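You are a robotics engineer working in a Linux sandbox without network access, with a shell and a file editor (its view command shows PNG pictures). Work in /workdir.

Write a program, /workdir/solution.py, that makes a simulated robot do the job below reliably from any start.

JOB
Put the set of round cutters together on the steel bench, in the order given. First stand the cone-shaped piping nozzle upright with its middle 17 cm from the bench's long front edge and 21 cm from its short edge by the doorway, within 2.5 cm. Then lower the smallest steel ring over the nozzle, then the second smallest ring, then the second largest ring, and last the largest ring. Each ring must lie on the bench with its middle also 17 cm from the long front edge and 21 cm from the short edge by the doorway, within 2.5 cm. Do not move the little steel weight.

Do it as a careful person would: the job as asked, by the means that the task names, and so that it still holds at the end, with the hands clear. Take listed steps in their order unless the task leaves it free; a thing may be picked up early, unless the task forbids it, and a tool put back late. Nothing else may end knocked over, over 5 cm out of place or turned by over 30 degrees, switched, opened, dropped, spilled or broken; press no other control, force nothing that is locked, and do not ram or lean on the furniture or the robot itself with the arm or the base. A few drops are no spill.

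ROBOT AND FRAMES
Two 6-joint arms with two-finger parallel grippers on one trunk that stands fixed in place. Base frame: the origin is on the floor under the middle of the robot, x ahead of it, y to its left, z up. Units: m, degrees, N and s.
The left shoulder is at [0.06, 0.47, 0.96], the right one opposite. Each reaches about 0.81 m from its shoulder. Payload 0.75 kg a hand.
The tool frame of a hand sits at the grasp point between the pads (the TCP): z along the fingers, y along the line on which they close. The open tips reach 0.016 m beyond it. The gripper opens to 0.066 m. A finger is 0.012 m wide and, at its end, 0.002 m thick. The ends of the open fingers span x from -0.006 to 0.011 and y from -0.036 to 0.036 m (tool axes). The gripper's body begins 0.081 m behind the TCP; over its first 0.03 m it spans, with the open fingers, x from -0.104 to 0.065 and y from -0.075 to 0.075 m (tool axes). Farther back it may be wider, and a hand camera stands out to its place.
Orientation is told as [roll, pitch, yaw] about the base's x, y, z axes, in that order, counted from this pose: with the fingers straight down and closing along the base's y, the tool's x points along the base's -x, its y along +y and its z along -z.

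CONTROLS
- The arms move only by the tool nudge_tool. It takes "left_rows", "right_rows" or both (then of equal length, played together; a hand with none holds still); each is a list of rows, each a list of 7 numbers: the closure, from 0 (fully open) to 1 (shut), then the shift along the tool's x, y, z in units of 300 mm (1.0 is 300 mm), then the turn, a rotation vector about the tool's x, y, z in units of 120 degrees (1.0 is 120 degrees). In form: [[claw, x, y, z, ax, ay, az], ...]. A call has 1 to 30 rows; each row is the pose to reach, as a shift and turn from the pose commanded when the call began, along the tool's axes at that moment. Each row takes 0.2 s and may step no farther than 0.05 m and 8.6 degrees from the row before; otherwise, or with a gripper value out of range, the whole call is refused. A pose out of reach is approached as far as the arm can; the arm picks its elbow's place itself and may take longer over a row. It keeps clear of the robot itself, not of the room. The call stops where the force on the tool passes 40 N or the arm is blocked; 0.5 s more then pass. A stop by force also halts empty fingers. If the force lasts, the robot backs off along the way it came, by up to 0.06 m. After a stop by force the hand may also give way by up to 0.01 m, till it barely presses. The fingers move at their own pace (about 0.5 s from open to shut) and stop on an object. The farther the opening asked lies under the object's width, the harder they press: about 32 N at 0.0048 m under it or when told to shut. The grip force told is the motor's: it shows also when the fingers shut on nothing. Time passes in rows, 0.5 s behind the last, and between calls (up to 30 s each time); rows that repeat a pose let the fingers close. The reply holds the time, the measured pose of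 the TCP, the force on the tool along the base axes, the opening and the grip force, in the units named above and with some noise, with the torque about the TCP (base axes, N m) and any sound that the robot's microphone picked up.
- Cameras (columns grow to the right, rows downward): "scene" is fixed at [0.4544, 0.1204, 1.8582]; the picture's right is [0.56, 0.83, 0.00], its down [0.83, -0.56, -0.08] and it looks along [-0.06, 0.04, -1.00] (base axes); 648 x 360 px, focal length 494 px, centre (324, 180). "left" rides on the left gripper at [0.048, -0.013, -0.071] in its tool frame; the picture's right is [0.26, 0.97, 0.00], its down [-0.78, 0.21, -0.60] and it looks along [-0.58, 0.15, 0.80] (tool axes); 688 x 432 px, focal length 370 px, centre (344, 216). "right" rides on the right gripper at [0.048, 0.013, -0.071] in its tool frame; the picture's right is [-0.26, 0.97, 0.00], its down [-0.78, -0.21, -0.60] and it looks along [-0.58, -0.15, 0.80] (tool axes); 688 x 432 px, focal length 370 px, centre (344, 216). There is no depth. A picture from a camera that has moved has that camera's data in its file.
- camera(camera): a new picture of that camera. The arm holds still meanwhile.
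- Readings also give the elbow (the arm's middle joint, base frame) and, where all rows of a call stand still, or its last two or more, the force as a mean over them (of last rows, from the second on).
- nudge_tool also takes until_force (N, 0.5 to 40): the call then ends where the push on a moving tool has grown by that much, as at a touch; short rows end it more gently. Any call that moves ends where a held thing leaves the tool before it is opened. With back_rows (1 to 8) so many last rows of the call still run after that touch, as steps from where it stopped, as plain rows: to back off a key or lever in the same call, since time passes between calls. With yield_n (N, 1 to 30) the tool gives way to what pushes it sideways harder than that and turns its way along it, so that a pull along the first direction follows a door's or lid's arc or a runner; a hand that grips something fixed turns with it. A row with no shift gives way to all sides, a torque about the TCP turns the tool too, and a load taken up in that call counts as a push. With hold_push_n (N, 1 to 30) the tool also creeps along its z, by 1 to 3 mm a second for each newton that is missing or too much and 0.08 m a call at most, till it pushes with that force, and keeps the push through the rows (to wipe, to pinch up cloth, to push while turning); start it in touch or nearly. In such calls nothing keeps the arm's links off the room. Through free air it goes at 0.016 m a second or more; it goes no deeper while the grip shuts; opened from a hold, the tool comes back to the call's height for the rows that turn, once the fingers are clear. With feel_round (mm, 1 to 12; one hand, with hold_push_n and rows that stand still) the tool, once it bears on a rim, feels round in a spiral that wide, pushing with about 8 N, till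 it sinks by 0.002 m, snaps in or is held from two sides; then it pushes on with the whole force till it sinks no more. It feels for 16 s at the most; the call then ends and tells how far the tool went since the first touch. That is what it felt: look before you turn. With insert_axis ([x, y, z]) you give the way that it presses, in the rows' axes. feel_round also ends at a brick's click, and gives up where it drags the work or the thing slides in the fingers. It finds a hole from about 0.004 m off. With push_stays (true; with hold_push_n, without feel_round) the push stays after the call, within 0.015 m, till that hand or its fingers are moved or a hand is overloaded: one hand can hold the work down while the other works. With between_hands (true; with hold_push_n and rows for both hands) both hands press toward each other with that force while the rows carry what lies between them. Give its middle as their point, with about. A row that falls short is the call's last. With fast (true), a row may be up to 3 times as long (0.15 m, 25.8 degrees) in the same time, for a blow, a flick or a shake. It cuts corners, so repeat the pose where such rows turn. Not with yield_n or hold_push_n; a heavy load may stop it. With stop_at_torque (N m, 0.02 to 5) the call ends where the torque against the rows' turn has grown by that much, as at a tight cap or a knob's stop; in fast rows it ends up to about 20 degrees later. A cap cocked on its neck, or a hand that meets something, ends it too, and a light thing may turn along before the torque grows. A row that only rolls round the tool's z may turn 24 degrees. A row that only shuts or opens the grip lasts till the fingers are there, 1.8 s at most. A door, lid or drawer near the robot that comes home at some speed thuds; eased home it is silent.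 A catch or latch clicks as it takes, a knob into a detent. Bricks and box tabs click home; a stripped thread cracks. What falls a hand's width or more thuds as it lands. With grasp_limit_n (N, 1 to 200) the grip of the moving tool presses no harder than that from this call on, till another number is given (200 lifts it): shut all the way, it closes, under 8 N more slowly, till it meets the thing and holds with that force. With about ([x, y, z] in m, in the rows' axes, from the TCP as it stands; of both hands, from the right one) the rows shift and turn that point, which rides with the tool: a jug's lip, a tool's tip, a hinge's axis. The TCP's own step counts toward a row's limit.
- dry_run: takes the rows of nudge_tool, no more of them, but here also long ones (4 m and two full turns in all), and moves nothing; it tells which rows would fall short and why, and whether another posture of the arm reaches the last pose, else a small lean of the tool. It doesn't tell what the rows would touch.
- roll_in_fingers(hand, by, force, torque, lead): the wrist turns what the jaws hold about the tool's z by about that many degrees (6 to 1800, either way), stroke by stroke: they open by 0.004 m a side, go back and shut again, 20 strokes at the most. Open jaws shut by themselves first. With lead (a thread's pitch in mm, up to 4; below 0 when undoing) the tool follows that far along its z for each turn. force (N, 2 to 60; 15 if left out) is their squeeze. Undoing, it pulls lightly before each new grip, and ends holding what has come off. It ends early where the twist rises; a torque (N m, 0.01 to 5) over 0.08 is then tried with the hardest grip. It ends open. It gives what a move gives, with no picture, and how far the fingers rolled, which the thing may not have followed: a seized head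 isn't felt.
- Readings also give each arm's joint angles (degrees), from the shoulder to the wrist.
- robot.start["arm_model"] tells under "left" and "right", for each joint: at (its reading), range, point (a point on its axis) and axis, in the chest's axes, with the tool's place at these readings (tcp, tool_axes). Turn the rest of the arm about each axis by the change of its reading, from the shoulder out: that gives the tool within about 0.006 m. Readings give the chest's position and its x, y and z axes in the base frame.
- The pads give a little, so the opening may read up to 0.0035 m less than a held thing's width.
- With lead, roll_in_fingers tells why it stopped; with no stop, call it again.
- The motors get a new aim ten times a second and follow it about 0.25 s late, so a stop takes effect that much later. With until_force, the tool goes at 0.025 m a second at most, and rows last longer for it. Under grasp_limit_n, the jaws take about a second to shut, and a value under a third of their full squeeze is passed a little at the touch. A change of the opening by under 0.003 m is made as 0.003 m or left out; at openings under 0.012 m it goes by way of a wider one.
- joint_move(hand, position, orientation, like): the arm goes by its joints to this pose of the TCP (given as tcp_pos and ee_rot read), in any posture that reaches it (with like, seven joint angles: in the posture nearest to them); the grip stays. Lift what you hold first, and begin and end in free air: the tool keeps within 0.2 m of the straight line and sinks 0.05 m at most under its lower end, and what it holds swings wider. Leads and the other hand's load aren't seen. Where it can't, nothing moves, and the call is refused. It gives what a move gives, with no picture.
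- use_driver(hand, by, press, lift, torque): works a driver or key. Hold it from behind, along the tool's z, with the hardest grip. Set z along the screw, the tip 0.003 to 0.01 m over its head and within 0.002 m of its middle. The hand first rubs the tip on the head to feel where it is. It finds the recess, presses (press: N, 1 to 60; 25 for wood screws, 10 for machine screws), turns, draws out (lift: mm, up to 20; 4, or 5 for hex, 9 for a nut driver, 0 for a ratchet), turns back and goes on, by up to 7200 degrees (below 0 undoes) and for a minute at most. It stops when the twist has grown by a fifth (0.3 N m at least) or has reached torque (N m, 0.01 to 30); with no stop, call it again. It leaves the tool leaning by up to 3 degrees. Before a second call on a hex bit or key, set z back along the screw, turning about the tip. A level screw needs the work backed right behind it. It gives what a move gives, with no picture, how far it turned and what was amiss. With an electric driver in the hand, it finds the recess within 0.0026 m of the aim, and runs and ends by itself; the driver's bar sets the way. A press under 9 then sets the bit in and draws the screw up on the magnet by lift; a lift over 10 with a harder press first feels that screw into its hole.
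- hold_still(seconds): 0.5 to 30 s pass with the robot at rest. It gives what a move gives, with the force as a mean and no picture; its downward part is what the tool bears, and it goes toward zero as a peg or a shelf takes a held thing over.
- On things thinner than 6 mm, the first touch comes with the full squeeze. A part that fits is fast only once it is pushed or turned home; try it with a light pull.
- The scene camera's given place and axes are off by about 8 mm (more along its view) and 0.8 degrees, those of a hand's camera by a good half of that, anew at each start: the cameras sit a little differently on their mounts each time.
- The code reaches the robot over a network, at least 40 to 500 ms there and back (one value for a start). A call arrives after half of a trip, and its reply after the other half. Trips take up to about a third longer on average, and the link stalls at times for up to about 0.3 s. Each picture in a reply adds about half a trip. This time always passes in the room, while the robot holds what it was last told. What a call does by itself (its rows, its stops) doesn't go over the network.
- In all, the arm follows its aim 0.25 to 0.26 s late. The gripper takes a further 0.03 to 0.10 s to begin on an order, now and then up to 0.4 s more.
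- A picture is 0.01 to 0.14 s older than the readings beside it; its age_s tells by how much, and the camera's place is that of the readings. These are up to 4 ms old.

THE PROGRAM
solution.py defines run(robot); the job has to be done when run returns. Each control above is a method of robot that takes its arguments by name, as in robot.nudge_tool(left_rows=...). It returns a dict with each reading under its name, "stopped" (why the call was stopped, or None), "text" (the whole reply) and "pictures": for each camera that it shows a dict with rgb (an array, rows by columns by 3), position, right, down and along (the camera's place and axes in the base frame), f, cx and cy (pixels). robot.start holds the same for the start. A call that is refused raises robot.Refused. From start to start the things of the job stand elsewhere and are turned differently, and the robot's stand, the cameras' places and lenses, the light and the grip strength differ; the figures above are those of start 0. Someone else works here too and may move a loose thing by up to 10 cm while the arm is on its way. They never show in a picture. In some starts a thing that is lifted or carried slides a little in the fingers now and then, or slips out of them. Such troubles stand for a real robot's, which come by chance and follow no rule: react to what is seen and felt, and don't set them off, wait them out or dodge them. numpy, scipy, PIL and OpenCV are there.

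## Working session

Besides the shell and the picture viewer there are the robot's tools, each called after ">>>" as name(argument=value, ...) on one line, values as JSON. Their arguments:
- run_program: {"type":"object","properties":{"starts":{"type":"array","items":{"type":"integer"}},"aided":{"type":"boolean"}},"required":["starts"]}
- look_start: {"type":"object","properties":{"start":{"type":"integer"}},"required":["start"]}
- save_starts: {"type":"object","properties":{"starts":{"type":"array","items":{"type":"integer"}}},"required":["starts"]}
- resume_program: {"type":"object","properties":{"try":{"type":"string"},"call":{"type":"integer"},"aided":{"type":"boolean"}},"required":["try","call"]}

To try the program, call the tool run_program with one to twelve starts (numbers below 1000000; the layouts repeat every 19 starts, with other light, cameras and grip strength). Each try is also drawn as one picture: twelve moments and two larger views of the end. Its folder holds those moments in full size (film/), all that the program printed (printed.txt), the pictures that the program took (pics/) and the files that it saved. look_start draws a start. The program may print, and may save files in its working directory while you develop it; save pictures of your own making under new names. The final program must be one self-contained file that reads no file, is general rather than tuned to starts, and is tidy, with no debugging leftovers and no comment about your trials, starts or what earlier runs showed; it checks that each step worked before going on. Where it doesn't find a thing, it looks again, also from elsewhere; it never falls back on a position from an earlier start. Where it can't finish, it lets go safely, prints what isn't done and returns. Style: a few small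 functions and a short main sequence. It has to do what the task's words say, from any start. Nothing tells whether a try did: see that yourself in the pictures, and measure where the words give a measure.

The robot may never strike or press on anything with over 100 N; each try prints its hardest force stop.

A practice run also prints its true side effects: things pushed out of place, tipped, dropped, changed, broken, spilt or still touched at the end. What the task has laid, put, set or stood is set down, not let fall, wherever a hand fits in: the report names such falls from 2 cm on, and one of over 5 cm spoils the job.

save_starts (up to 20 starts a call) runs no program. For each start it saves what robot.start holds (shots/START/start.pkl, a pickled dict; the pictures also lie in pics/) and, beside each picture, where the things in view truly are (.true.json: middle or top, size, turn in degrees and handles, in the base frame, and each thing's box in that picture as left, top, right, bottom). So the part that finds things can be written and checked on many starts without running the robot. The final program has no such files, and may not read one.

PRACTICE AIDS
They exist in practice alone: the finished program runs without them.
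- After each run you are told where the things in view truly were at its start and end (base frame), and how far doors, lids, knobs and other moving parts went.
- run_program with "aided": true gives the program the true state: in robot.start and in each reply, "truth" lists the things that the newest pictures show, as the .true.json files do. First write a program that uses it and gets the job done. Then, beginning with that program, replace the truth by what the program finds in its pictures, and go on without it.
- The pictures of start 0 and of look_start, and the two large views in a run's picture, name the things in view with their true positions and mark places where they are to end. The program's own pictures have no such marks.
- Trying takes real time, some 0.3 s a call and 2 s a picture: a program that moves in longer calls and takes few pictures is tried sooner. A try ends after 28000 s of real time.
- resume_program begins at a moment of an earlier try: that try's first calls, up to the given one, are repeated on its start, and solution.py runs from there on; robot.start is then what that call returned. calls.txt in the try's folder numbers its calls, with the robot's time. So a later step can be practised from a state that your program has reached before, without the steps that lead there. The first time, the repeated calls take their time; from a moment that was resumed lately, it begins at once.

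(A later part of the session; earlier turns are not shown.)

```bash
cd /workdir && cat src/f_job.py
```

```text
# ---------------------------------------------------------------- looking with the hand

# How far off a guess may be: metres level and upward, and degrees of lean.
ANYWHERE, ROUGH, NEAR, CLOSE = (0.03, 0.006, 10), (0.016, 0.007, 3), (0.007, 0.004, 2), (0.003, 0.003, 1.5)
ON_BENCH, BESIDE, NUDGED = (0.016, 0.003, 1), (0.004, 0.0005, 0.1), (0.0015, 0.001, 0.1)
HELD, SLID, HOME, DROPPED = (0.003, 0.003, 3), (0.005, 0.005, 10), (0.006, 0.0015, 0.7), (0.02, 0.003, 7)


def sighting(view, shape, guess, doubt):
    return find(view, shape, guess, (*doubt, 20 if shape is NOZZLE else 0.01))


def sight(view, shape, guess, doubt, share=0.15, support=0.45):
    """The pose of a shape near a guess, or None if the picture does not show it there."""
    seen = sighting(view, shape, guess, doubt)
    plain = seen.support > support and seen.share > share
    return seen.pose if plain and abs(seen.pose.place[2] - guess.place[2]) < 0.002 + 2 * doubt[1] else None


def nested(shape):
    """A shape as it shows in the nest."""
    return shape if shape is NOZZLE else Nest([(shape, Pose(np.zeros(3)))])


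def is_weight(view, pose):
    """Whether what was taken for the nozzle looks more like the weight."""
    place = NOZZLE.middle(pose) * [1, 1, 0] + UP * NOZZLE.skin(pose)[:, 2].min()
    return sighting(view, WEIGHT, Pose(place), NEAR).support > sighting(view, NOZZLE, pose, CLOSE).support


def ways_to_lie(shape, place):
    return [Pose(place)] + [shape.resting(place, leaning, heading) for leaning in shape.leanings for heading in range(0, 360, 30)]


def likeliest(shape, sightings, floor):
    """The pose of the best sighting that does not reach below a floor, or None."""
    possible = [seen for seen in sightings if seen.score > 0.25 and seen.share > 0.5 and shape.skin(seen.pose)[:, 2].min() > floor]
    return max(possible, key=lambda seen: seen.score).pose if possible else None


def seek(view, shape, place):
    """The pose of a shape about a place, however it has come to lie, or None."""
    return likeliest(shape, [sighting(view, shape, guess, ANYWHERE) for guess in ways_to_lie(shape, place)], place[2] - 0.014)


def seek_at_nest(view, ring, place):
    """The pose of a ring that lies round the nest, on it or beside it, or None."""
    home = sighting(view, nested(ring), Pose(place), HOME)
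    guesses = ways_to_lie(ring, place) + [Pose(place + ring.height * UP)] if home.support < 0.75 else []
    return likeliest(ring, [home] + [sighting(view, ring, guess, DROPPED) for guess in guesses], place[2] - 0.005)


def views_of(arm, place, axes):
    """Pictures of a place on the bench, from one side and then from another."""
    for shift in ([0, 0, 0], [0.012, 0.025, -0.04]):
        arm.travel(hover(place, axes) @ Pose(shift))
        yield arm.look()


def inspect(arm, shape, expected, axes):
    """Find a shape where it is expected or near there; tells its pose as the arm has it, or None."""
    guess = expected.moved(arm.offset)
    place = below(shape.middle(guess)) + arm.offset[2] * UP
    for view in views_of(arm, place, axes):
        pose = sight(view, shape, guess, ROUGH, 0.5) or seek(view, shape, place)
        if pose and not (shape is NOZZLE and is_weight(view, pose)):
            return arm.level_by(pose)
    return None


def read_nest(arm, placed, place, axes):
    """Look at the things that were put together; tells the pose of each one that is there, from the outermost in."""
    best = {}
    for view in views_of(arm, place + arm.offset, axes):
        found, guess = {}, Pose(place + arm.offset)
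        for shape in placed[::-1]:
            pose = sight(view, nested(shape), guess, BESIDE if found else ON_BENCH, 0.15 if found else 0.5)
            if pose:
                found[shape] = guess = pose
                view.screens.append((shape, pose))
            elif not found:
                break
        best = max(best, found, key=len)
        if len(best) == len(placed):
            break
    return best


def follow_nest(view, found, doubt):
    """Find the nest again, first as a whole and then its outermost thing by itself; tells the new poses."""
    outer, before = next(iter(found.items()))
    parts = [(shape, before.inverse() @ pose) for shape, pose in found.items()]
    whole = sight(view, Nest(parts), before, doubt, 0.1)
    if whole is None:
        raise Trouble('the nest is not seen through the ring in the hand')
    return {shape: whole @ at for shape, at in parts} | {outer: sight(view, nested(outer), whole, NUDGED) or whole}


# ---------------------------------------------------------------- handling

class Carry:
    """One thing on its way in one hand."""
    OVER_RINGS, OVER_TIP = 0.04, NOZZLE.height + 0.014

    def __init__(self, plan, others):
        self.plan, self.arm, self.shape, self.axes = plan, plan.arm, plan.shape, plan.putting
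        self.hold, self.origin, self.height = hold_of(plan.shape, plan.tilt, plan.side), None, self.OVER_RINGS
        if any(other is NOZZLE and off_path(place, plan.start.place, plan.end.place) < plan.shape.radius + 0.02
               for other, place in others):
            self.height = self.OVER_TIP

    @property
    def pose(self):
        return self.arm.tool @ self.hold

    def at(self, pose, height=0.0, axes=None):
        """The tool pose that has the thing so high over a pose."""
        return holding(self.hold, pose.moved(height * UP), self.axes if axes is None else axes)

    def grasp(self, pose):
        """The tool pose that grips the thing at a pose, with the fingertips off the bench."""
        tool = self.at(pose, 0, self.plan.taking)
        room = tool.carry(hand_parts(gape(self.shape)))[..., 2].min() - self.shape.skin(pose)[:, 2].min()
        return tool.moved(UP * max(0, 0.001 - room))

    def take(self, pose):
        """Grip the thing that was seen at a pose, and lift it."""
        arm, shape = self.arm, self.shape
        arm.grip(gape(shape))
        arm.travel(self.grasp(pose) @ Pose([0, 0, -0.045]))
        arm.settle(self.grasp(pose) @ Pose([0, 0, -0.03]), within=0.003)
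        pose = sight(arm.look(), shape, pose, CLOSE)
        if pose is None:
            raise Trouble(f'the {shape.name} is no longer where it was')
        arm.settle(self.grasp(pose), within=0.002)
        arm.grip(0)
        if not self.gripped():
            raise Trouble(f'the fingers did not get the {shape.name}')
        self.origin, self.hold = pose, arm.tool.inverse() @ pose
        arm.move(arm.tool.moved(self.height * UP), pace=0.015)

    def gripped(self):
        """Whether the fingers stand as far apart as the thing is thick."""
        width = 2 * self.shape.radius
        least, most = (0.0005, 0.007) if is_wide(self.shape) else (min(width - 0.008, width * 0.8 - 0.01), width + 0.003)
        return least < self.arm.opening < most

    def check(self):
        """See how the thing sits in the fingers; tells the picture."""
        view = self.arm.look()
        held, slid = (sighting(view, self.shape, self.pose, doubt) for doubt in (HELD, SLID))
        seen = slid if slid.score > held.score + 0.025 else held
        if seen.support < 0.3 or not self.gripped():
            raise Trouble(f'the {self.shape.name} is not seen in the hand')
        self.hold = self.arm.tool.inverse() @ seen.pose
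        view.screens.append((self.shape, seen.pose))
        return view

    def sink(self, tool):
        """Go down to a tool pose in short steps; tells whether nothing bore the thing on the way."""
        left, before = self.arm.tool.place[2] - tool.place[2], np.inf
        while 0.0025 < left < before - 0.002:
            self.arm.move(tool.moved(UP * max(0, left - 0.005)), pace=0.005)
            left, before = self.arm.tool.place[2] - tool.place[2], left
        return left < 0.005

    def touch_down(self):
        """Sink straight down till the bench bears the thing."""
        if self.sink(self.arm.tool.moved(-0.04 * UP)):
            raise Trouble(f'the {self.shape.name} finds no support')

    def set_down(self, pose):
        """Carry the thing to a pose and set it on the bench."""
        self.arm.move(self.at(pose, self.height))
        self.check()
        self.arm.settle(self.at(pose, 0.016), within=0.002)
        self.touch_down()

    def bring_over(self, nest, inner):
        """Carry a ring up to the nest, and then over the nozzle's tip."""
        short = nest.moved((self.shape.radius + inner.radius + 0.01) * unit(self.origin.place - nest.place))
        self.arm.move(self.at(short, self.height), self.at(short, self.OVER_TIP))
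        self.check()
        self.arm.move(self.at(short, self.OVER_TIP), self.at(nest, self.OVER_TIP), pace=0.015)

    def look_through(self, found, doubt):
        """See the ring and, through it, the things of the nest; tells their poses."""
        found = follow_nest(self.check(), found, doubt)
        if lean(next(iter(found.values())).axes.T @ self.pose.axes) > LEVEL:
            raise Trouble(f'the {self.shape.name} has turned in the fingers')
        return found

    def thread(self, rim, found):
        """Sink a ring past a rim, a pinched one till the fingertips are just above that; tells whether it went, and level."""
        tool = self.at(rim, -0.02)
        if is_wide(self.shape):
            tool = tool.moved(UP * (rim.place[2] + 0.002 - tool.carry(Fingers.BLADE)[:, 2].min()))
        if not self.sink(tool):
            return False
        view = self.arm.look()
        view.screens += found.items()
        return lean((sight(view, self.shape, self.pose, SLID, support=0.65) or rim).axes) < LEVEL

    def lower_over(self, found):
        """Lower a ring round the things of the nest; where it catches, lift it and come down a little turned and aside."""
        inner = next(iter(found))
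        self.bring_over(found[inner], inner)
        for count in range(7):
            found = self.look_through(found, NEAR)
            self.sink(self.at(found[inner], inner.height + 0.008))
            found = self.look_through(found, CLOSE)
            if self.thread(found[inner].moved(yawed(144 * count) @ [0.0004 * count, 0, inner.height]), found):
                return None if is_wide(self.shape) else self.touch_down()
            self.axes = yawed((12, -12, 0)[count % 3]) @ self.plan.putting
            self.arm.move(self.at(found[inner], self.OVER_TIP), pace=0.015)
        raise Trouble(f'the {self.shape.name} does not go over the {inner.name}')

    def put_away(self):
        """Set the thing where it came from, or aside if it did not stand there, as long as the fingers have it."""
        if self.origin and self.gripped():
            pose, axes = (self.origin, self.plan.taking) if self.plan.nests else (self.plan.end.moved(self.arm.offset), None)
            self.arm.move(self.arm.tool.moved(UP * max(0, self.OVER_TIP + pose.place[2] - self.pose.place[2])),
                          self.at(pose, self.OVER_TIP, axes), self.at(pose, 0.02, axes), pace=0.015)
            self.touch_down()

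    def let_go(self):
        self.arm.grip(max(self.arm.opening, 0.014 if is_wide(self.shape) else gape(self.shape)))
        self.arm.move(self.arm.tool @ Pose([0, 0, -0.05]), pace=0.015)
        self.arm.grip(Arm.SPAN)


# ---------------------------------------------------------------- the job

class Job:
    """What has been put together so far, and where the other things were last seen or looked for in vain."""

    def __init__(self, robot):
        self.robot, self.corner, self.viewpoint = robot, None, None
        self.placed, self.in_place, self.failed = [], [], []
        self.arms = [Arm(robot, side) for side in ('left', 'right')]
        self.last, self.misses, self.slack = {}, [], 0.008
        for arm in self.arms:
            arm.calibrate(robot.start['pictures'][arm.side])

    def survey(self):
        """Park the arms and look at the bench from above."""
        for arm in self.arms:
            arm.park()
        view = View(self.robot.camera(camera='scene')['pictures']['scene'])
        for link in self.arms[0].links() + self.arms[1].links():
            view.block(link, 2)
        self.corner = self.corner or find_corner(view)
        return Survey(view, self.corner, self.placed)

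    def lead(self, survey, shape):
        """The most likely pose of a shape among those that were searched least."""
        last = self.last.get(shape, Pose(survey.goal))
        spots = [Pose(place) for place in survey.places_of(shape)]
        near = [spot for spot in spots if apart(spot.place, last.place) < 0.12 or shape not in self.last]
        round_about = [Pose(below(last.place) + yawed(yaw) @ [far, 0, 0]) for far in (0.08, 0.18) for yaw in range(0, 360, 60)]
        poses = near[:2 * (lean(last.axes) < LEVEL)] + [last] + near + spots
        poses += [pose for pose in round_about if (self.corner.local(pose.place)[:2] > 0.02).all()]
        return min(poses, key=lambda pose: sum(apart(pose.place, miss) < 0.015 for miss in self.misses))

    def align(self, offset):
        """Take note of how far the arms' readings lie from what the picture from above tells."""
        for arm in self.arms:
            arm.offset = offset

    def locate(self, survey, shape, aside):
        """Find a shape with a hand's camera; tells the plan for it and its pose as that arm has it."""
        expected = self.lead(survey, shape)
        self.misses.append(expected.place)
        for _ in range(3):
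            on_nest = bool(self.placed) and apart(shape.middle(expected), survey.nest) < shape.radius + self.placed[-1].radius
            plan = plan_move(self.arms, survey, shape, expected, aside or on_nest, self.failed)
            pose = inspect(plan.arm, shape, expected, plan.taking)
            if pose is None:
                break
            seen = self.last[shape] = pose.moved(-plan.arm.offset)
            alike = lean(expected.axes.T @ seen.axes) < LEVEL
            surveyed = any(np.array_equal(expected.place, place) for place in survey.places_of(shape))
            if alike and np.linalg.norm(seen.place - expected.place) < 0.022:
                self.align(pose.place - expected.place if surveyed else plan.arm.offset)
                self.misses.clear()
                return plan, pose
            if alike and surveyed and not self.placed and np.linalg.norm(pose.place - expected.place) < 0.055:
                self.align(pose.place - expected.place)
                self.misses.clear()
                raise Trouble(f'the cameras differ on the place of the {shape.name}; looking again')
            expected = seen
        raise Trouble(f'the {shape.name} is not where it seemed to be')

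    def check_nest(self, survey):
        """See that all that was placed still lies together; tells the pose of each, from the outermost in."""
        arm, axes = self.viewpoint
        found = read_nest(arm, self.placed, survey.nest, axes)
        if not found or len(self.placed) == 2 > len(found):
            lost = self.placed[0 if found else -1]
            self.placed, self.last[lost] = ORDER[:ORDER.index(lost)], Pose(survey.nest)
            raise Trouble(f'the {lost.name} is not in its place')
        self.align(found[self.placed[-1]].place - survey.nest)
        self.in_place = [shape for shape, pose in found.items() if apart(pose.place - arm.offset, survey.goal) < TOLERANCE]
        return found

    def confirm(self, survey, ring):
        """See how a ring lies that was let go at the nest, and count it as placed if it lies round that."""
        arm, axes = self.viewpoint
        place = survey.nest + arm.offset
        pose = next(filter(None, (seek_at_nest(view, ring, place) for view in views_of(arm, place, axes))), None)
        if pose:
            self.last[ring] = pose.moved(-arm.offset)
            self.placed += [ring] * survey.is_home(self.last[ring])

    def move(self, survey, plan, pose):
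        """Take a thing that was seen at a pose to where the plan has it end."""
        shape, found = plan.shape, None
        if plan.nests and self.placed:
            self.viewpoint = plan.arm, plan.putting
            found = self.check_nest(survey)
        carry = Carry(plan, survey.others(shape, plan.start.place, not plan.nests))
        try:
            carry.take(pose)
            if found:
                carry.lower_over(found)
            else:
                carry.set_down(plan.end.moved(plan.arm.offset))
                self.placed += [shape] * plan.nests
        except Trouble:
            self.failed.append(plan)
            carry.put_away()
            raise
        finally:
            if carry.origin:
                self.last[shape] = Pose(below(shape.middle(carry.pose) - plan.arm.offset))
            carry.let_go()
            if found and apart(self.last[shape].place, survey.nest) < 0.06:
                self.confirm(survey, shape)

    def step(self):
        """Look at the bench and do the next thing that is to do."""
        survey = self.survey()
        if self.placed == [NOZZLE] and apart(survey.nest, survey.goal) > self.slack:
            self.placed, self.slack = [], self.slack + 0.002
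        elif self.placed == ORDER:
            self.check_nest(survey)
        else:
            due = ORDER[len(self.placed)]
            shape = survey.in_way_of(due) or due
            plan, pose = self.locate(survey, shape, shape is not due)
            if shape is due and survey.is_home(pose.moved(-plan.arm.offset)):
                self.placed.append(shape)
            else:
                self.move(survey, plan, pose)


def attempt(robot, action):
    """Do something and tell of any trouble on the way."""
    try:
        action()
    except (Trouble, robot.Refused) as trouble:
        print(f'Trouble: {trouble}')


def run(robot):
    job, furthest, in_vain = Job(robot), 0, 0
    while len(job.in_place) < len(ORDER) and in_vain < PATIENCE:
        attempt(robot, job.step)
        in_vain = 0 if len(job.placed) > furthest else in_vain + 1
        furthest = max(furthest, len(job.placed))
    for arm in job.arms:
        attempt(robot, arm.park)
    missing = [shape.name for shape in ORDER if shape not in job.in_place]
    print(f'Not done. Not seen in place: {", ".join(missing)}.' if missing else 'Done.')
```

```bash
cd /workdir && cat src/b_vision.py
```

```text
# ---------------------------------------------------------------- shapes

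class Shape:
    """A round thing, given as (radius, height) from its foot up, in mm, and the degrees it may lean by after a fall."""

    def __init__(self, name, profile, wall=0.0, facets=0, leanings=()):
        self.name, self.wall, self.facets, self.leanings = name, wall / 1000, facets, leanings
        self.radii, self.levels = np.array(profile, float).T / 1000
        self.radius, self.height = self.radii.max(), self.levels[-1]

    def outside(self, points):
        """How far points lie outside the flank."""
        flank = np.interp(points[..., 2], self.levels, self.radii)
        return np.hypot(points[..., 0], points[..., 1]) - flank

    def skin(self, pose):
        """Points on the thing as it lies at a pose."""
        angles = np.linspace(0, 2 * np.pi, 24, endpoint=False)
        loop = np.c_[np.cos(angles), np.sin(angles), 0 * angles]
        return pose.carry(np.vstack([loop * np.interp(z, self.levels, self.radii) + UP * z
                                     for z in (0, 0.7 * self.height, self.height)]))

    def middle(self, pose):
        return pose.carry(UP * self.height / 2)

    def resting(self, place, leaning, heading):
        """The pose in which it touches the bench with its middle over a place, its top leaning toward a heading."""
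        pose = Pose(np.zeros(3), yawed(heading) @ pitched(leaning) @ yawed(180))
        return pose.moved(place - np.r_[self.middle(pose)[:2], self.skin(pose)[:, 2].min()])

    def hides(self, points, eye):
        """Which points the wall hides from the eye."""
        rays = eye - points
        first, last = np.sort(([[0], [self.height]] - points[:, 2]) / (rays[:, 2] + 1e-12), axis=0).clip(0, 1)
        nearest = np.clip(-(points * rays)[:, :2].sum(1) / (rays[:, :2] ** 2).sum(1), first, last)
        gaps = self.outside(points + np.array([first, nearest, last])[..., None] * rays)
        return (gaps.min(0) < 0.001) & (np.maximum(gaps[0], gaps[2]) > -0.0025) & (last - first > 0.007)

    def outline(self, eye, hollow=True):
        """Points on the edges seen from the eye, their directions and half widths."""
        sides = self.facets or 48
        angles = np.arange(sides + 1) * 2 * np.pi / sides
        outward = np.c_[np.cos(angles), np.sin(angles), 0 * angles]
        loops = [outward * r + UP * z for r, z in zip(self.radii, self.levels)]
        facing = [(np.cross(np.diff(low, axis=0), (high - low)[1:]) * (eye - low[1:])).sum(1) > 0
                  for low, high in zip(loops, loops[1:])]

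        def rim(loop, drawn=np.s_[:], half_width=0.0):
            return segments(loop[:-1][drawn], loop[1:][drawn], eye, min(0.004, loop[0, 0] / 4.5), half_width)

        parts = [rim(loop, below != above) for loop, below, above in zip(loops[1:], facing, facing[1:])]
        for end, beyond in ((0, eye[2] < 0), (-1, eye[2] > self.height)):
            if beyond:
                parts.append(rim(loops[end] - outward * self.wall / 2, half_width=self.wall / 2))
                continue
            inside = rim(loops[end] - outward * self.wall, ~facing[end] & (hollow and self.wall > 0))
            exits = inside[:, :3] + (eye - inside[:, :3]) * self.height / (abs(eye[2] - self.levels[end]) + 1e-9)
            parts += [rim(loops[end], facing[end]), inside[self.outside(exits) < -self.wall - 0.001]]
        for low, high, faces in zip(loops, loops[1:], facing):
            drawn = faces | np.roll(faces, 1) if self.facets else faces != np.roll(faces, 1)
            parts.append(segments(low[:-1][drawn], high[:-1][drawn], eye, 0.0035))
        return np.vstack(parts)


def segments(starts, ends, eye, spacing, half_width=0.0):
    """Rows of (point, direction, half width) along straight edges, evenly spaced as the eye sees them."""
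    lengths = np.linalg.norm(np.cross(ends - starts, unit(eye - starts)), axis=1)
    marks = np.arange(spacing / 2, lengths.sum(), spacing)
    edge, shares = np.divmod(np.interp(marks, np.r_[0, lengths.cumsum()], np.arange(len(lengths) + 1)), 1)
    starts, ways = starts[edge.astype(int)], (ends - starts)[edge.astype(int)]
    return np.c_[starts + shares[:, None] * ways, unit(ways), np.full(len(marks), half_width)]


class Nest:
    """Shapes that stand round each other, each at its pose in the nest's axes; only the smallest ring shows its inner foot."""

    def __init__(self, parts):
        self.parts = parts

    def outline(self, eye):
        rows = []
        for shape, at in self.parts:
            edges = shape.outline(at.local(eye), hollow=shape is RINGS[0])
            edges[:, :3], edges[:, 3:6] = at.carry(edges[:, :3]), edges[:, 3:6] @ at.axes.T
            for other, there in self.parts:
                if other is not shape:
                    edges = edges[~other.hides(there.local(edges[:, :3]), there.local(eye))]
            rows.append(edges)
        return np.vstack(rows)


class Fingers:
    """The outline of both fingers in the tool's axes."""
    TIP, HEEL, PALM, BACK_TIP, BACK = np.array(
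        [[8.7, 0, 16], [-0.9, 0, 16], [-13.7, 3.4, -20], [8.7, 2.7, 16], [16.25, 17.7, -20]]) / 1000
    BLADE = np.vstack([TIP, HEEL, BACK_TIP, box([-24], (7, 27), [-48]), box([20.4], (6, 26), [-40])])
    KNUCKLE = np.vstack([box([x], (6, 28), [z]) for x, z in ((-24, -48), (18, -35), (24, -39), (30, -47), (33, -58))])
    BOXES = [box((-3, 10), (0, 6), (8, 16)), box((-7, 12), (0, 11), (-3, 8)), box((-14, 16), (0, 18), (-20, -3)),
             box((-24, 24), (3, 27), (-40, -20)), box((-24, 32), (7, 27), (-72, -40))]

    def __init__(self, opening):
        self.opening = opening

    def both(self, points):
        return [(points + [0, self.opening / 2, 0]) * [1, side, 1] for side in (1, -1)]

    def bodies(self):
        """Convex bodies that cover the fingers."""
        return self.both(self.BLADE) + self.both(self.KNUCKLE)

    def outline(self, eye):
        parts = []
        for tip, heel, palm, back_tip, back in self.both(
                np.array([self.TIP, self.HEEL, self.PALM, self.BACK_TIP, self.BACK])):
            parts += [segments(tip[None], heel[None], eye, 0.0013),
                      segments(np.array([heel, back_tip]), np.array([palm, back]), eye, 0.002)]
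        return np.vstack(parts)


NOZZLE = Shape('nozzle', [(12, 0), (12, 5), (4.2, 42)], wall=1.2, facets=7, leanings=[101])
RINGS = [Shape(f'{size} mm ring', [(size / 2 - 0.2, 0), (size / 2 - 0.2, 30)], wall=1.2, leanings=[25, 90])
         for size in (44, 54, 64, 74)]
WEIGHT = Shape('weight', [(10, 0), (10, 17), (7, 27)])
BOWL = Shape('bowl', [(45, 0), (78, 38), (85, 76)], wall=2.0)
ORDER = [NOZZLE] + RINGS


# ---------------------------------------------------------------- seeing

class View:
    """A picture with its camera, its edges and what hides parts of it."""
    BINS = 12

    def __init__(self, picture, correction=Pose(np.zeros(3))):
        axes = np.array([picture[key] for key in ('right', 'down', 'along')], float).T
        self.camera = correction @ Pose(picture['position'], Rotation.from_matrix(axes).as_matrix())
        self.focal, self.centre = picture['f'], np.array([picture['cx'], picture['cy']]) - 0.5
        self.rgb = picture['rgb']
        grey = np.sqrt(picture['rgb'].astype(np.float32).mean(2) + 4)
        detail = cv2.GaussianBlur(grey, (0, 0), 0.7) - cv2.GaussianBlur(grey, (0, 0), 3)
        slope = np.dstack([cv2.Sobel(detail, -1, 1, 0), cv2.Sobel(detail, -1, 0, 1)])
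        self.slope = slope / (5 * np.percentile(np.linalg.norm(slope, axis=2), 30) + 0.1)
        self.clear = np.ones(grey.shape, np.uint8)
        self.screens, self.spread = [], {}

    def pixels(self, points):
        seen = self.camera.local(points)
        return self.centre + self.focal * seen[..., :2] / np.maximum(seen[..., 2:], 1e-3)

    def block(self, points, margin):
        """Leave out the part of the picture that a convex body covers."""
        hull = cv2.convexHull(np.clip(self.pixels(points), -5000, 5000).astype(np.int32))
        cv2.fillConvexPoly(self.clear, hull, 0)
        cv2.polylines(self.clear, [hull], True, 0, 2 * margin)

    def sample(self, image, pixels):
        return cv2.remap(image, pixels.astype(np.float32), None, cv2.INTER_LINEAR)

    def edges_near(self, reach):
        """Per edge direction, how strong an edge lies within so many pixels."""
        if reach not in self.spread:
            power = (self.slope ** 2).sum(2)
            maps = []
            for angle in np.arange(self.BINS) * np.pi / self.BINS:
                along = (self.slope @ np.float32([np.cos(angle), np.sin(angle)])) ** 2 / (power + 1e-6)
                strength = cv2.GaussianBlur(along ** 4 * power / (power + 1), (0, 0), 1.0)
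                disc = cv2.getStructuringElement(cv2.MORPH_ELLIPSE, (2 * reach + 1,) * 2)
                maps.append(np.where(self.clear, cv2.GaussianBlur(cv2.dilate(strength, disc), (0, 0), 0.3 + reach / 2), 0.3))
            self.spread[reach] = np.pad(np.float32(maps), ((0, 0), (1, 1), (1, 1)), constant_values=0.3)
        return self.spread[reach]

    def trace(self, shape, pose):
        """A shape's edges at a pose: points, pixels, normals, half widths, and which are in sight."""
        edges = shape.outline(pose.local(self.camera.place))
        points, ways = pose.carry(edges[:, :3]), edges[:, 3:6] @ pose.axes.T
        pixels = self.pixels(points)
        normals = unit(self.pixels(points + 1e-4 * ways) - pixels)[:, ::-1] * [1, -1]
        across = np.cross(ways, pose.axes[:, 2]) * edges[:, 6:]
        widths = np.abs(((self.pixels(points + across) - pixels) * normals).sum(1))
        widths = np.where(edges[:, 6] > 0, np.hypot(widths, 1.0), 0)
        visible = self.sample(self.clear, pixels[None])[0] > 0
        visible &= (np.abs(pixels - self.centre) < self.centre - 3).all(1)
        for other, at in self.screens:
            visible &= ~other.hides(at.local(points), at.local(self.camera.place))
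        return points, pixels, normals, widths, visible

    def nearest_edges(self, pixels, normals, widths, reach):
        """For each point, the offset along its normal to the best edge, and that edge's worth."""
        steps = np.arange(-reach, reach + 0.01, 0.25)
        strength = worth = 0
        for side in (-1, 1):
            spots = pixels[:, None] + (steps + side * widths[:, None])[..., None] * normals[:, None]
            slope = self.sample(self.slope, spots)
            along = (slope * normals[:, None]).sum(2) ** 2
            power = (slope ** 2).sum(2) + 1e-9
            strength = strength + (along / power) ** 2 * along ** 0.25
            worth = worth + (along / power) ** 2 * along / (along + 1) / 2
        best = (strength * (1 - 0.35 * (steps / reach) ** 2)).argmax(1)
        return steps[best], worth[np.arange(len(best)), best]


class Sighting:
    """Where a shape was found, the share of it in sight, and how well edges bear it out."""

    def __init__(self, pose, share=0.0, support=0.0, strain=0.0):
        self.pose, self.share, self.support = pose, share, support
        self.score = (support - 0.3) * np.sqrt(share) - 0.004 * strain


def refine(view, shape, pose, guess, spread, reaches):
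    """Pull a shape's outline onto the picture's edges, held to a guess within its spread."""
    firmness = np.linalg.inv(spread @ spread.T)
    for reach in reaches:
        points, pixels, normals, widths, visible = view.trace(shape, pose)
        if visible.sum() < 12:
            return Sighting(pose)
        offsets, worth = view.nearest_edges(pixels, normals, widths, reach)
        moves = [np.tile(axis, (len(points), 1)) for axis in np.eye(3)]
        moves += [np.cross(axis, points - pose.place) for axis in np.eye(3)]
        rates = np.array([((view.pixels(points + 1e-5 * move) - pixels) * normals).sum(1) / 1e-5 for move in moves]).T
        step = np.zeros(6)
        for _ in range(4):
            weights = visible * worth / (1 + ((offsets - rates @ step) / (0.3 * reach)) ** 2) / (0.5 + 0.2 * reach) ** 2
            step = np.linalg.solve(rates.T @ (rates * weights[:, None]) + firmness,
                                   rates.T @ (weights * offsets) + firmness @ pose.gap_to(guess))
        pose = pose.moved(step[:3], step[3:])
    support = (worth * np.exp(-(offsets - rates @ step) ** 2 / 2))[visible].mean()
    return Sighting(pose, visible.mean(), support, pose.gap_to(guess) @ firmness @ pose.gap_to(guess))


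def rough_scores(view, shape, guess, changes, reach):
    """How well edges fit the shape for each change (shift, turn) of the guess."""
    points, _, normals, _, visible = view.trace(shape, guess)
    for other, at in view.screens:
        keep = ~other.hides(at.local(points), at.local(view.camera.place))
        points, normals = points[keep], normals[keep]
    every = len(points) // 70 + 1
    arms, normals = points[::every] - guess.place, normals[::every]
    if not len(arms):
        return np.zeros(len(changes))
    bins = np.round(np.arctan2(normals[:, 1], normals[:, 0]) / np.pi * view.BINS).astype(int) % view.BINS
    maps = view.edges_near(reach)
    pixels = view.pixels(guess.place + changes[:, None, :3] + arms @ Rotation.from_rotvec(-changes[:, 3:]).as_matrix())
    columns, rows = np.clip(pixels + 1.5, 0, [maps.shape[2] - 1, maps.shape[1] - 1]).astype(int).transpose(2, 0, 1)
    return maps[bins, rows, columns].mean(1)


def find(view, shape, guess, doubt, tries=8):
    """The best sighting of a shape near a guess; doubt is in m level and upward, and in degrees of lean and spin."""
    level, upward, leaning, spin = doubt
    spread = block_diag(np.diag([level, level, upward]), guess.axes * np.radians([leaning, leaning, spin]))
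    scale = np.linalg.norm(guess.place - view.camera.place) / view.focal
    chance = np.random.default_rng(0)
    draws = 1.2 * chance.normal(size=(int(np.clip(8 * (level / scale) ** 2, 1500, 30000)), 6))
    for reach, keep in ((4, 150), (4, 60), (2, 40)):
        scores = rough_scores(view, shape, guess, draws @ spread.T, reach) - 0.002 * (draws ** 2).sum(1)
        best = draws[np.argsort(-scores)[:keep]]
        jitter = reach * np.array([scale, scale, 1.5 * scale, 0.007, 0.007, 0.05]) / np.linalg.norm(spread, axis=0)
        draws = np.vstack([best, np.repeat(best, 20, 0) + chance.normal(size=(20 * keep, 6)) * np.minimum(jitter, 0.5)])
    starts = [np.zeros(6)]
    for change in best @ spread.T:
        if len(starts) < tries and all(np.linalg.norm((change - other)[:3]) > 6 * scale for other in starts):
            starts.append(change)
    sightings = [refine(view, shape, guess.moved(start[:3], start[3:]), guess, spread, (6, 4, 3, 2, 2)) for start in starts]
    best = max(sightings, key=lambda sighting: sighting.score)
    return refine(view, shape, best.pose, guess, spread, (3, 2, 2, 1.5, 1.5))
```

```bash
cd /workdir && cat src/d_scene.py src/e_plan.py
```

```text
# ---------------------------------------------------------------- the bench from above

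def bench_grid(frame, xs, ys):
    return frame.carry(np.dstack([*np.meshgrid(xs, ys, indexing='ij'), np.zeros((len(xs), len(ys)))]))


def peaks(scores, size, count):
    """The cells of the highest local maxima."""
    cells = np.argwhere(scores == ndimage.maximum_filter(scores, size, mode='wrap'))
    return [tuple(cell) for cell in cells[np.argsort(-scores[tuple(cells.T)])[:count]]]


def pattern_of(shape, lean):
    """How a shape shows from above, leaning so many cells per metre of height, as layers and a window."""
    cells = np.dstack(np.mgrid[-32:33, -32:33]) @ [1, 1j] + 1e-6
    slices = [(cells - lean * (level - 0.015), (np.interp(level, shape.levels, shape.radii) - shape.wall / 2) / CELL)
              for level in np.linspace(0, shape.height, 9)]
    gaps = np.array([abs(offsets) - radius for offsets, radius in slices])
    ways = np.array([(offsets / abs(offsets)) ** 2 for offsets, _ in slices])
    outside, inside = gaps.min(0), 1 / (1 + np.exp(gaps.min(0)))
    if shape in RINGS:
        edges = np.exp(-gaps[-1] ** 2 / 3) * ways[-1] + 0.6 * np.exp(-gaps[0] ** 2 / 3) * ways[0]
        wall, window = (outside < 0) & (gaps.max(0) > 0), outside < 5
        shine, shade = (0.5 - gaps[-1] ** 2 / 1.5) * np.exp(-gaps[-1] ** 2 / 1.5), -0.2 * (wall + inside)
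    else:
        edges = 0.6 * np.exp(-outside ** 2 / 3) * np.take_along_axis(ways, gaps.argmin(0)[None], 0)[0]
        wall, window = 2 * inside, outside < 8
        shine, shade = 0 * inside, -0.15 / (1 + np.exp(outside / 2 - 1)) + (0.3 if shape is WEIGHT else -0.1) * inside
    layers = [edges.real, edges.imag, np.maximum(abs(edges), 0.4 * wall) / 2, shine, shade]
    return np.float32(np.dstack(layers) * window[..., None]), np.float32(window)


class Overhead:
    """The scene picture laid flat, as layers: edge directions, edge strength, bright lines and shade."""

    def __init__(self, view):
        self.view, self.grid = view, bench_grid(Pose([0.086, -0.664, BENCH_Z]), np.arange(464) * CELL, np.arange(764) * CELL)
        pixels = view.pixels(self.grid + 0.015 * UP).astype(np.float32)
        grey = np.log(np.float32(view.rgb).mean(2) + 8)
        grey = cv2.remap(grey, pixels, None, cv2.INTER_CUBIC, borderMode=cv2.BORDER_REPLICATE)
        self.seen = view.sample(view.clear, pixels) > 0
        by_x, by_y = np.gradient(cv2.GaussianBlur(grey, (0, 0), 0.6))
        (xx, xy), yy = np.gradient(by_x), np.gradient(by_y, axis=1)
        edges = (by_x + 1j * by_y) ** 2 + (xx - yy + 2j * xy) * (xx + yy)
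        noise = 30 * np.percentile(abs(edges)[self.seen], 30) + 1e-6
        edges /= abs(edges) + noise
        shade = cv2.GaussianBlur(grey, (0, 0), 1) - (cv2.medianBlur(np.uint8(45 * grey), 61) + 0.5) / 45
        layers = [edges.real, edges.imag, abs(edges) / 2, -np.tanh((xx + yy) / np.sqrt(noise)) / 2, 0.4 * np.tanh(10 * shade)]
        self.layers = np.float32(np.dstack(layers) * self.seen[..., None])

    def likeness(self, shape):
        """How much each place looks like the shape standing there."""
        scores = np.zeros(self.seen.shape)
        for row, column in 50 * np.argwhere(self.seen[32:-32, 32:-32].reshape(8, 50, 14, 50).any((1, 3))):
            ray = self.grid[row + 57, column + 57] - self.view.camera.place
            pattern, window = pattern_of(shape, -ray[:2] @ [1, 1j] / ray[2] / CELL)
            tile = self.layers[row:row + 114, column:column + 114]
            match = sum(cv2.matchTemplate(tile[..., k], pattern[..., k], cv2.TM_CCORR) for k in range(5))
            power = cv2.matchTemplate((tile ** 2).sum(2), window, cv2.TM_CCORR)
            whole = (pattern ** 2).sum(2)
            shown = cv2.matchTemplate(np.float32(self.seen[row:row + 114, column:column + 114]), whole, cv2.TM_CCORR)
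            scores[row + 32:row + 82, column + 32:column + 82] = match / np.sqrt((power + 3) * (0.7 * shown + 0.3 * whole.sum()))
        return scores

    def keep(self, cells):
        """Leave out all but these cells."""
        self.seen &= cells
        self.layers *= self.seen[..., None]

    def leave_out(self, shape, place):
        ray = place - self.view.camera.place
        for level in (-0.015, shape.height - 0.015):
            self.keep(np.linalg.norm(self.grid - place + level * (ray / ray[2] - UP), axis=2) > shape.radius + 0.004)

    def clutter(self, spread):
        return cv2.GaussianBlur(2 * self.layers[..., 2], (0, 0), spread / CELL)

    def rings(self, rings):
        """The places of those of the rings that are seen, each on a spot of its own, the surest first."""
        if not rings:
            return {}
        scores = np.array([self.likeness(ring) * self.seen for ring in rings])
        spots = [np.s_[row - 6:row + 7, column - 6:column + 7] for row, column in peaks(scores.max(0), 35, 6)]
        table = np.array([[score[spot].max(initial=0) for spot in spots] for score in scores])
        pairs = sorted(zip(*linear_sum_assignment(table, maximize=True)), key=lambda pair: -table[pair])
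        return {rings[k]: self.grid[spots[at]][peaks(scores[k][spots[at]], 1, 1)[0]] for k, at in pairs if table[k, at] > 0.36}

    def nearest(self, shape, place):
        """Where the shape most likely stands, close to a place."""
        scores = self.likeness(shape) - (np.linalg.norm(self.grid - place, axis=2) / 0.08) ** 2
        return self.grid[np.unravel_index(scores.argmax(), scores.shape)]

    def small_things(self):
        """The places of small lone things, the most like the nozzle first."""
        nozzle, weight = self.likeness(NOZZLE), self.likeness(WEIGHT)
        scores = (np.maximum(nozzle, weight) - np.maximum(self.clutter(0.035) - 0.2, 0)) * self.seen
        cells = [cell for cell in peaks(scores, 21, 5) if scores[cell] > 0.38]
        return [self.grid[cell] for cell in sorted(cells, key=lambda cell: 0.5 * weight[cell] - nozzle[cell] - scores[cell] / 2)]

    def free_places(self):
        room = ndimage.distance_transform_edt(self.seen & (self.clutter(0.004) < 0.3)) * CELL
        return self.grid[::15, ::15][room[::15, ::15] > 0.045]


def level_slopes(view, grid):
    """The slopes of brightness and of tint along a grid's two directions, and what of the grid is in sight."""
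    pixels = view.pixels(grid)
    colours = np.log(view.sample(np.float32(view.rgb), pixels) + 8)
    seen = cv2.erode(view.sample(view.clear, pixels), np.ones((5, 5))) > 0
    slopes = []
    for layer, blur in ((colours.mean(2), 0.6), (colours[..., 0] - colours[..., 2], 1.0)):
        by_x, by_y = np.gradient(cv2.GaussianBlur(layer, (0, 0), blur))
        size = np.hypot(by_x, by_y)
        slopes.append(seen * (by_x + 1j * by_y) / np.hypot(size, 4 * np.percentile(size[seen], 30) + 0.01))
    return np.complex64(np.dstack(slopes)), np.float32(seen)


def first_lines(slopes, seen):
    """For a line from each cell along its row: how surely it is a long edge with no other close inside it."""
    def along(cells):
        return cv2.blur(cells, (130, 1), anchor=(0, 0), borderType=cv2.BORDER_CONSTANT)
    strength = np.abs(cv2.blur(slopes, (15, 1))).max(2)
    crest = strength >= cv2.dilate(strength, np.ones((3, 1)))
    edge = cv2.dilate(np.clip(4 * strength - 1, 0, 1) * crest, np.ones((3, 1)))
    support = along(edge * seen) / (along(seen) + 0.1)
    sure = np.clip((support - 0.35) / 0.3, 0, 1)
    return sure - np.roll(cv2.dilate(sure, np.ones((50, 1)), anchor=(0, 0)), -4, 0) + support


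def corner_at(view, places, yaw):
    """The best corner whose short edge runs at this yaw: near the robot, and with these places on it."""
    frame, steps = Pose(np.median(places, axis=0), yawed(yaw)), np.arange(-0.45, 0.35, 0.0025)
    grid = bench_grid(frame, steps, steps)
    slopes, seen = level_slopes(view, grid)
    front, side = first_lines(slopes.real, seen), first_lines(slopes.imag.swapaxes(0, 1), seen.T).T
    lines = 0.7 * np.minimum(front, side) + 0.15 * (front + side)
    held = sum(np.outer(steps < x, steps < y) for x, y, _ in frame.local(places))
    scores = lines + 0.2 * held - np.hypot(grid[..., 0], grid[..., 1])
    cell = np.unravel_index(scores.argmax(), scores.shape)
    return scores[cell] * (lines[cell] > 1), yaw, Pose(grid[cell], frame.axes)


def find_corner(view):
    """The near corner of the bench that the rings lie on, with x along the short edge and y along the front edge."""
    places = np.array(list(Overhead(view).rings(RINGS).values()))
    if not len(places):
        raise Trouble('no ring is seen from above')
    _, yaw, _ = max(corner_at(view, places, yaw) for yaw in np.arange(-134, 45, 2))
    score, _, corner = max(corner_at(view, places, yaw + change) for change in np.arange(-2, 2.1, 0.5))
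    if score <= 0:
        raise Trouble("the bench's corner is not seen")
    return corner


def find_bowl(view, corner):
    """The place of the mixing bowl, or None."""
    guesses = bench_grid(corner, [0.2, 0.45], [0.2, 0.45]).reshape(-1, 3)
    seen = max((find(view, BOWL, Pose(guess), (0.08, 0.001, 0.01, 0.01), 3) for guess in guesses),
               key=lambda sighting: sighting.score)
    return seen.pose.place if seen.score > 0.1 else None


class Survey:
    """What lies where on the bench, given the things that have been put together."""

    def __init__(self, view, corner, placed):
        top = Overhead(view)
        top.keep((corner.local(top.grid)[..., :2] > 0.008).all(2))
        self.goal, self.placed = corner.carry([FROM_FRONT, FROM_SIDE, 0]), list(placed)
        self.nest = top.nearest(placed[-1], self.goal) if placed else self.goal
        self.things = [(shape, self.nest) for shape in placed]
        bowl = find_bowl(view, corner)
        self.things += [] if bowl is None else [(BOWL, bowl)]
        for shape, place in self.things:
            top.leave_out(shape, place)
        self.rings = top.rings([ring for ring in RINGS if ring not in placed])
        for ring, place in self.rings.items():
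            top.leave_out(ring, place)
        self.small = top.small_things()
        self.things += list(self.rings.items()) + [(NOZZLE, place) for place in self.small]
        free = [place for place in top.free_places() if 0.09 < apart(place, self.goal) < 0.18]
        self.free = free[::len(free) // 10 + 1]

    def places_of(self, shape):
        """Where a shape may be, the likeliest place first."""
        return self.small if shape is NOZZLE else [self.rings[shape]] if shape in self.rings else []

    def is_home(self, pose):
        """Whether a ring at this pose lies flat on the bench round the things that were put together."""
        return bool(self.placed and np.linalg.norm(pose.place - self.nest) < 0.02 and lean(pose.axes) < LEVEL)

    def in_way_of(self, shape):
        """A loose ring that leaves no room for a shape at the nest, or None."""
        return next((ring for ring, place in self.rings.items()
                     if ring is not shape and apart(place, self.nest) < ring.radius + shape.radius + 0.012), None)

    def others(self, shape, start, nest=True):
        """All things but the one that lies at the start, with or without those of the nest."""
        return [(other, place) for other, place in self.things
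                if (nest if place is self.nest else other is not shape or apart(place, start) > 0.03)]


# ---------------------------------------------------------------- planning

def is_wide(shape):
    """Rings too wide for the hand are pinched by their wall."""
    return 2 * shape.radius > Arm.SPAN - 0.006


def gape(shape):
    """How far the fingers open to take a shape."""
    return 0.028 if is_wide(shape) else min(Arm.SPAN, 2 * shape.radius + 0.018)


def hold_of(shape, tilt, side):
    """The pose of a gripped thing in the tool's axes."""
    axes = hand_axes(0, tilt)
    if is_wide(shape):
        return Pose([0, side * (shape.radius - shape.wall / 2), shape.height - 0.008] - axes @ [0.004, 0, 0.016], axes).inverse()
    return Pose(0.02 * UP - axes @ [0.004, 0, 0.009], axes).inverse()


def holding(hold, pose, axes):
    """The tool pose, near these axes, that has a held thing at a pose, whatever its spin."""
    trim = np.cross((axes @ hold.axes)[:, 2], pose.axes[:, 2])
    axes = turn(unit(trim) * np.interp(np.linalg.norm(trim), (0.035, 0.22, 0.23), (0, 0.2, 0))) @ axes
    return Pose(pose.place - axes @ hold.place, axes)


def hover(place, axes):
    """A tool pose from which the hand's camera sees a place on the bench well."""
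    pose = Pose(place + 0.015 * UP, axes) @ Pose([0.03, 0, -0.09])
    return pose.moved(UP * max(0, place[2] + 0.085 - pose.place[2]))


def hand_parts(opening):
    return np.array(Arm.BODY + [part for finger in Fingers.BOXES for part in Fingers(opening).both(finger)])


def clearance(tool, parts, points):
    """How near the hand comes to any of the points; the fingertips may come nearer to the bench than its body."""
    local = tool.local(points)[:, None]
    gaps = np.maximum(np.maximum(parts.min(1) - local, local - parts.max(1)), 0)
    heights = tool.carry(parts)[..., 2].min(1) - BENCH_Z
    return min(np.sqrt((gaps ** 2).sum(2).min()), heights[:len(Arm.BODY)].min() - 0.004, heights.min() + 0.012)


def stances(arms, shape, pose, things):
    """For each arm, tilt and side of the grip: the hand's ways to hold a thing at a pose, as (strain, spin, axes)."""
    points = np.vstack([other.skin(Pose(place)) for other, place in things if apart(place, pose.place) < 0.25] + [UP])
    parts, place = hand_parts(gape(shape)), below(shape.middle(pose))
    leaning = Pose(pose.place, turn(-righting(pose.axes)))
    frames = [leaning @ Pose(np.zeros(3), yawed(bearing(pose.axes[:, 2]) + yaw)) for yaw in range(0, 360, 10)]
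    ways = {}
    for tilt, side in itertools.product(range(-140, 141, 5), (1, -1) if is_wide(shape) else (0,)):
        grip = hold_of(shape, tilt, side).inverse()
        tools = [frame @ grip for frame in frames]
        for arm, tool in itertools.product(arms, [tool for tool in tools if tool.axes[2, 0] < 0.72 and tool.axes[2, 2] < -0.49]):
            strain = arm.strain(tool.moved(0.05 * UP), aloft(tool), aloft(hover(place, tool.axes)))
            if strain < np.inf:
                strain += 12 * max(0, 1 - clearance(tool, parts, points) / 0.016) ** 2
                ways.setdefault((arm, tilt, side), []).append((strain, arm.posture(tool) @ [1, 0, 0, 0, 0, -1], tool.axes))
    return {way: sorted(choices, key=lambda choice: choice[0])[:8] for way, choices in ways.items()}


def blindness(arm, tilt, side):
    """How badly the hand's camera sees the nest through a ring that is held in this way."""
    behind_finger = side == {'left': -1, 'right': 1}[arm.side]
    return min(12, (max(0, tilt + (25 if behind_finger else 10)) / 10) ** 2) + 1.5 * behind_finger


class Plan:
    """The easiest way to carry a shape from one pose to another in one grip; a fallen thing may be stood up aslant."""

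    def __init__(self, shape, start, taking, end, putting, nests):
        self.shape, self.start, self.end, self.nests, self.strain = shape, start, end, nests, np.inf
        slants = (0, 20, -20) if lean(start.axes) > 60 > lean(end.axes) else (0,)
        for ((arm, tilt, side), takes), slant in itertools.product(taking.items(), slants):
            extra = blindness(arm, tilt, side) * (nests and shape in RINGS) + abs(slant) / 10
            for take, put in itertools.product(takes, putting.get((arm, tilt + slant, side), [])):
                strain = take[0] + put[0] + extra + ((take[1] - put[1]) / 120) ** 2
                if strain < self.strain and abs(take[1] - put[1]) < 170:
                    self.strain, self.arm, self.tilt, self.side = strain, arm, tilt, side
                    self.taking, self.putting = take[2], put[2]


def stopovers(arms, survey, shape, start):
    """Poses in which a thing may be put down on its way: upright, or if it has fallen also with its foot away from an arm."""
    poses = [Pose(place) for place in survey.free]
    if lean(start.axes) > 60:
        poses += [shape.resting(place, lean(start.axes), arm.heading(place) + 180) for place in survey.free[::2] for arm in arms]
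    return poses


def wary(ways, failures):
    """The ways to hold a thing, with more strain on those that are like a plan that failed."""
    def doubt(arm, tilt, side):
        return sum(0.3 + 0.5 * (abs(tilt - plan.tilt) < 10 and side == plan.side) for plan in failures if plan.arm is arm)
    return {way: [(strain + doubt(*way), *rest) for strain, *rest in choices] for way, choices in ways.items()}


def plan_move(arms, survey, shape, start, aside, failures):
    """A plan that takes a thing to the nest, or to a free place if it is to go aside or has to change grips there."""
    things, nest = survey.others(shape, start.place), Pose(survey.nest)
    taking = wary(stances(arms, shape, start, things), [plan for plan in failures if plan.shape is shape])
    putting = stances(arms, shape, nest, survey.others(shape, start.place, nest=False))
    direct = Plan(shape, start, taking, nest, putting, True)
    choices = [(np.inf if aside else direct.strain, direct)]
    for stop in stopovers(arms, survey, shape, start) if taking and choices[0][0] > 8 else []:
        there = stances(arms, shape, stop, things)
        first, second = Plan(shape, start, taking, stop, there, False), Plan(shape, stop, there, nest, putting, True)
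        choices.append((first.strain + second.strain + 2 + 5 * apart(start.place, stop.place), first))
    cost, plan = min(choices, key=lambda choice: choice[0])
    if cost == np.inf:
        raise Trouble(f'the {shape.name} is out of reach')
    return plan
```

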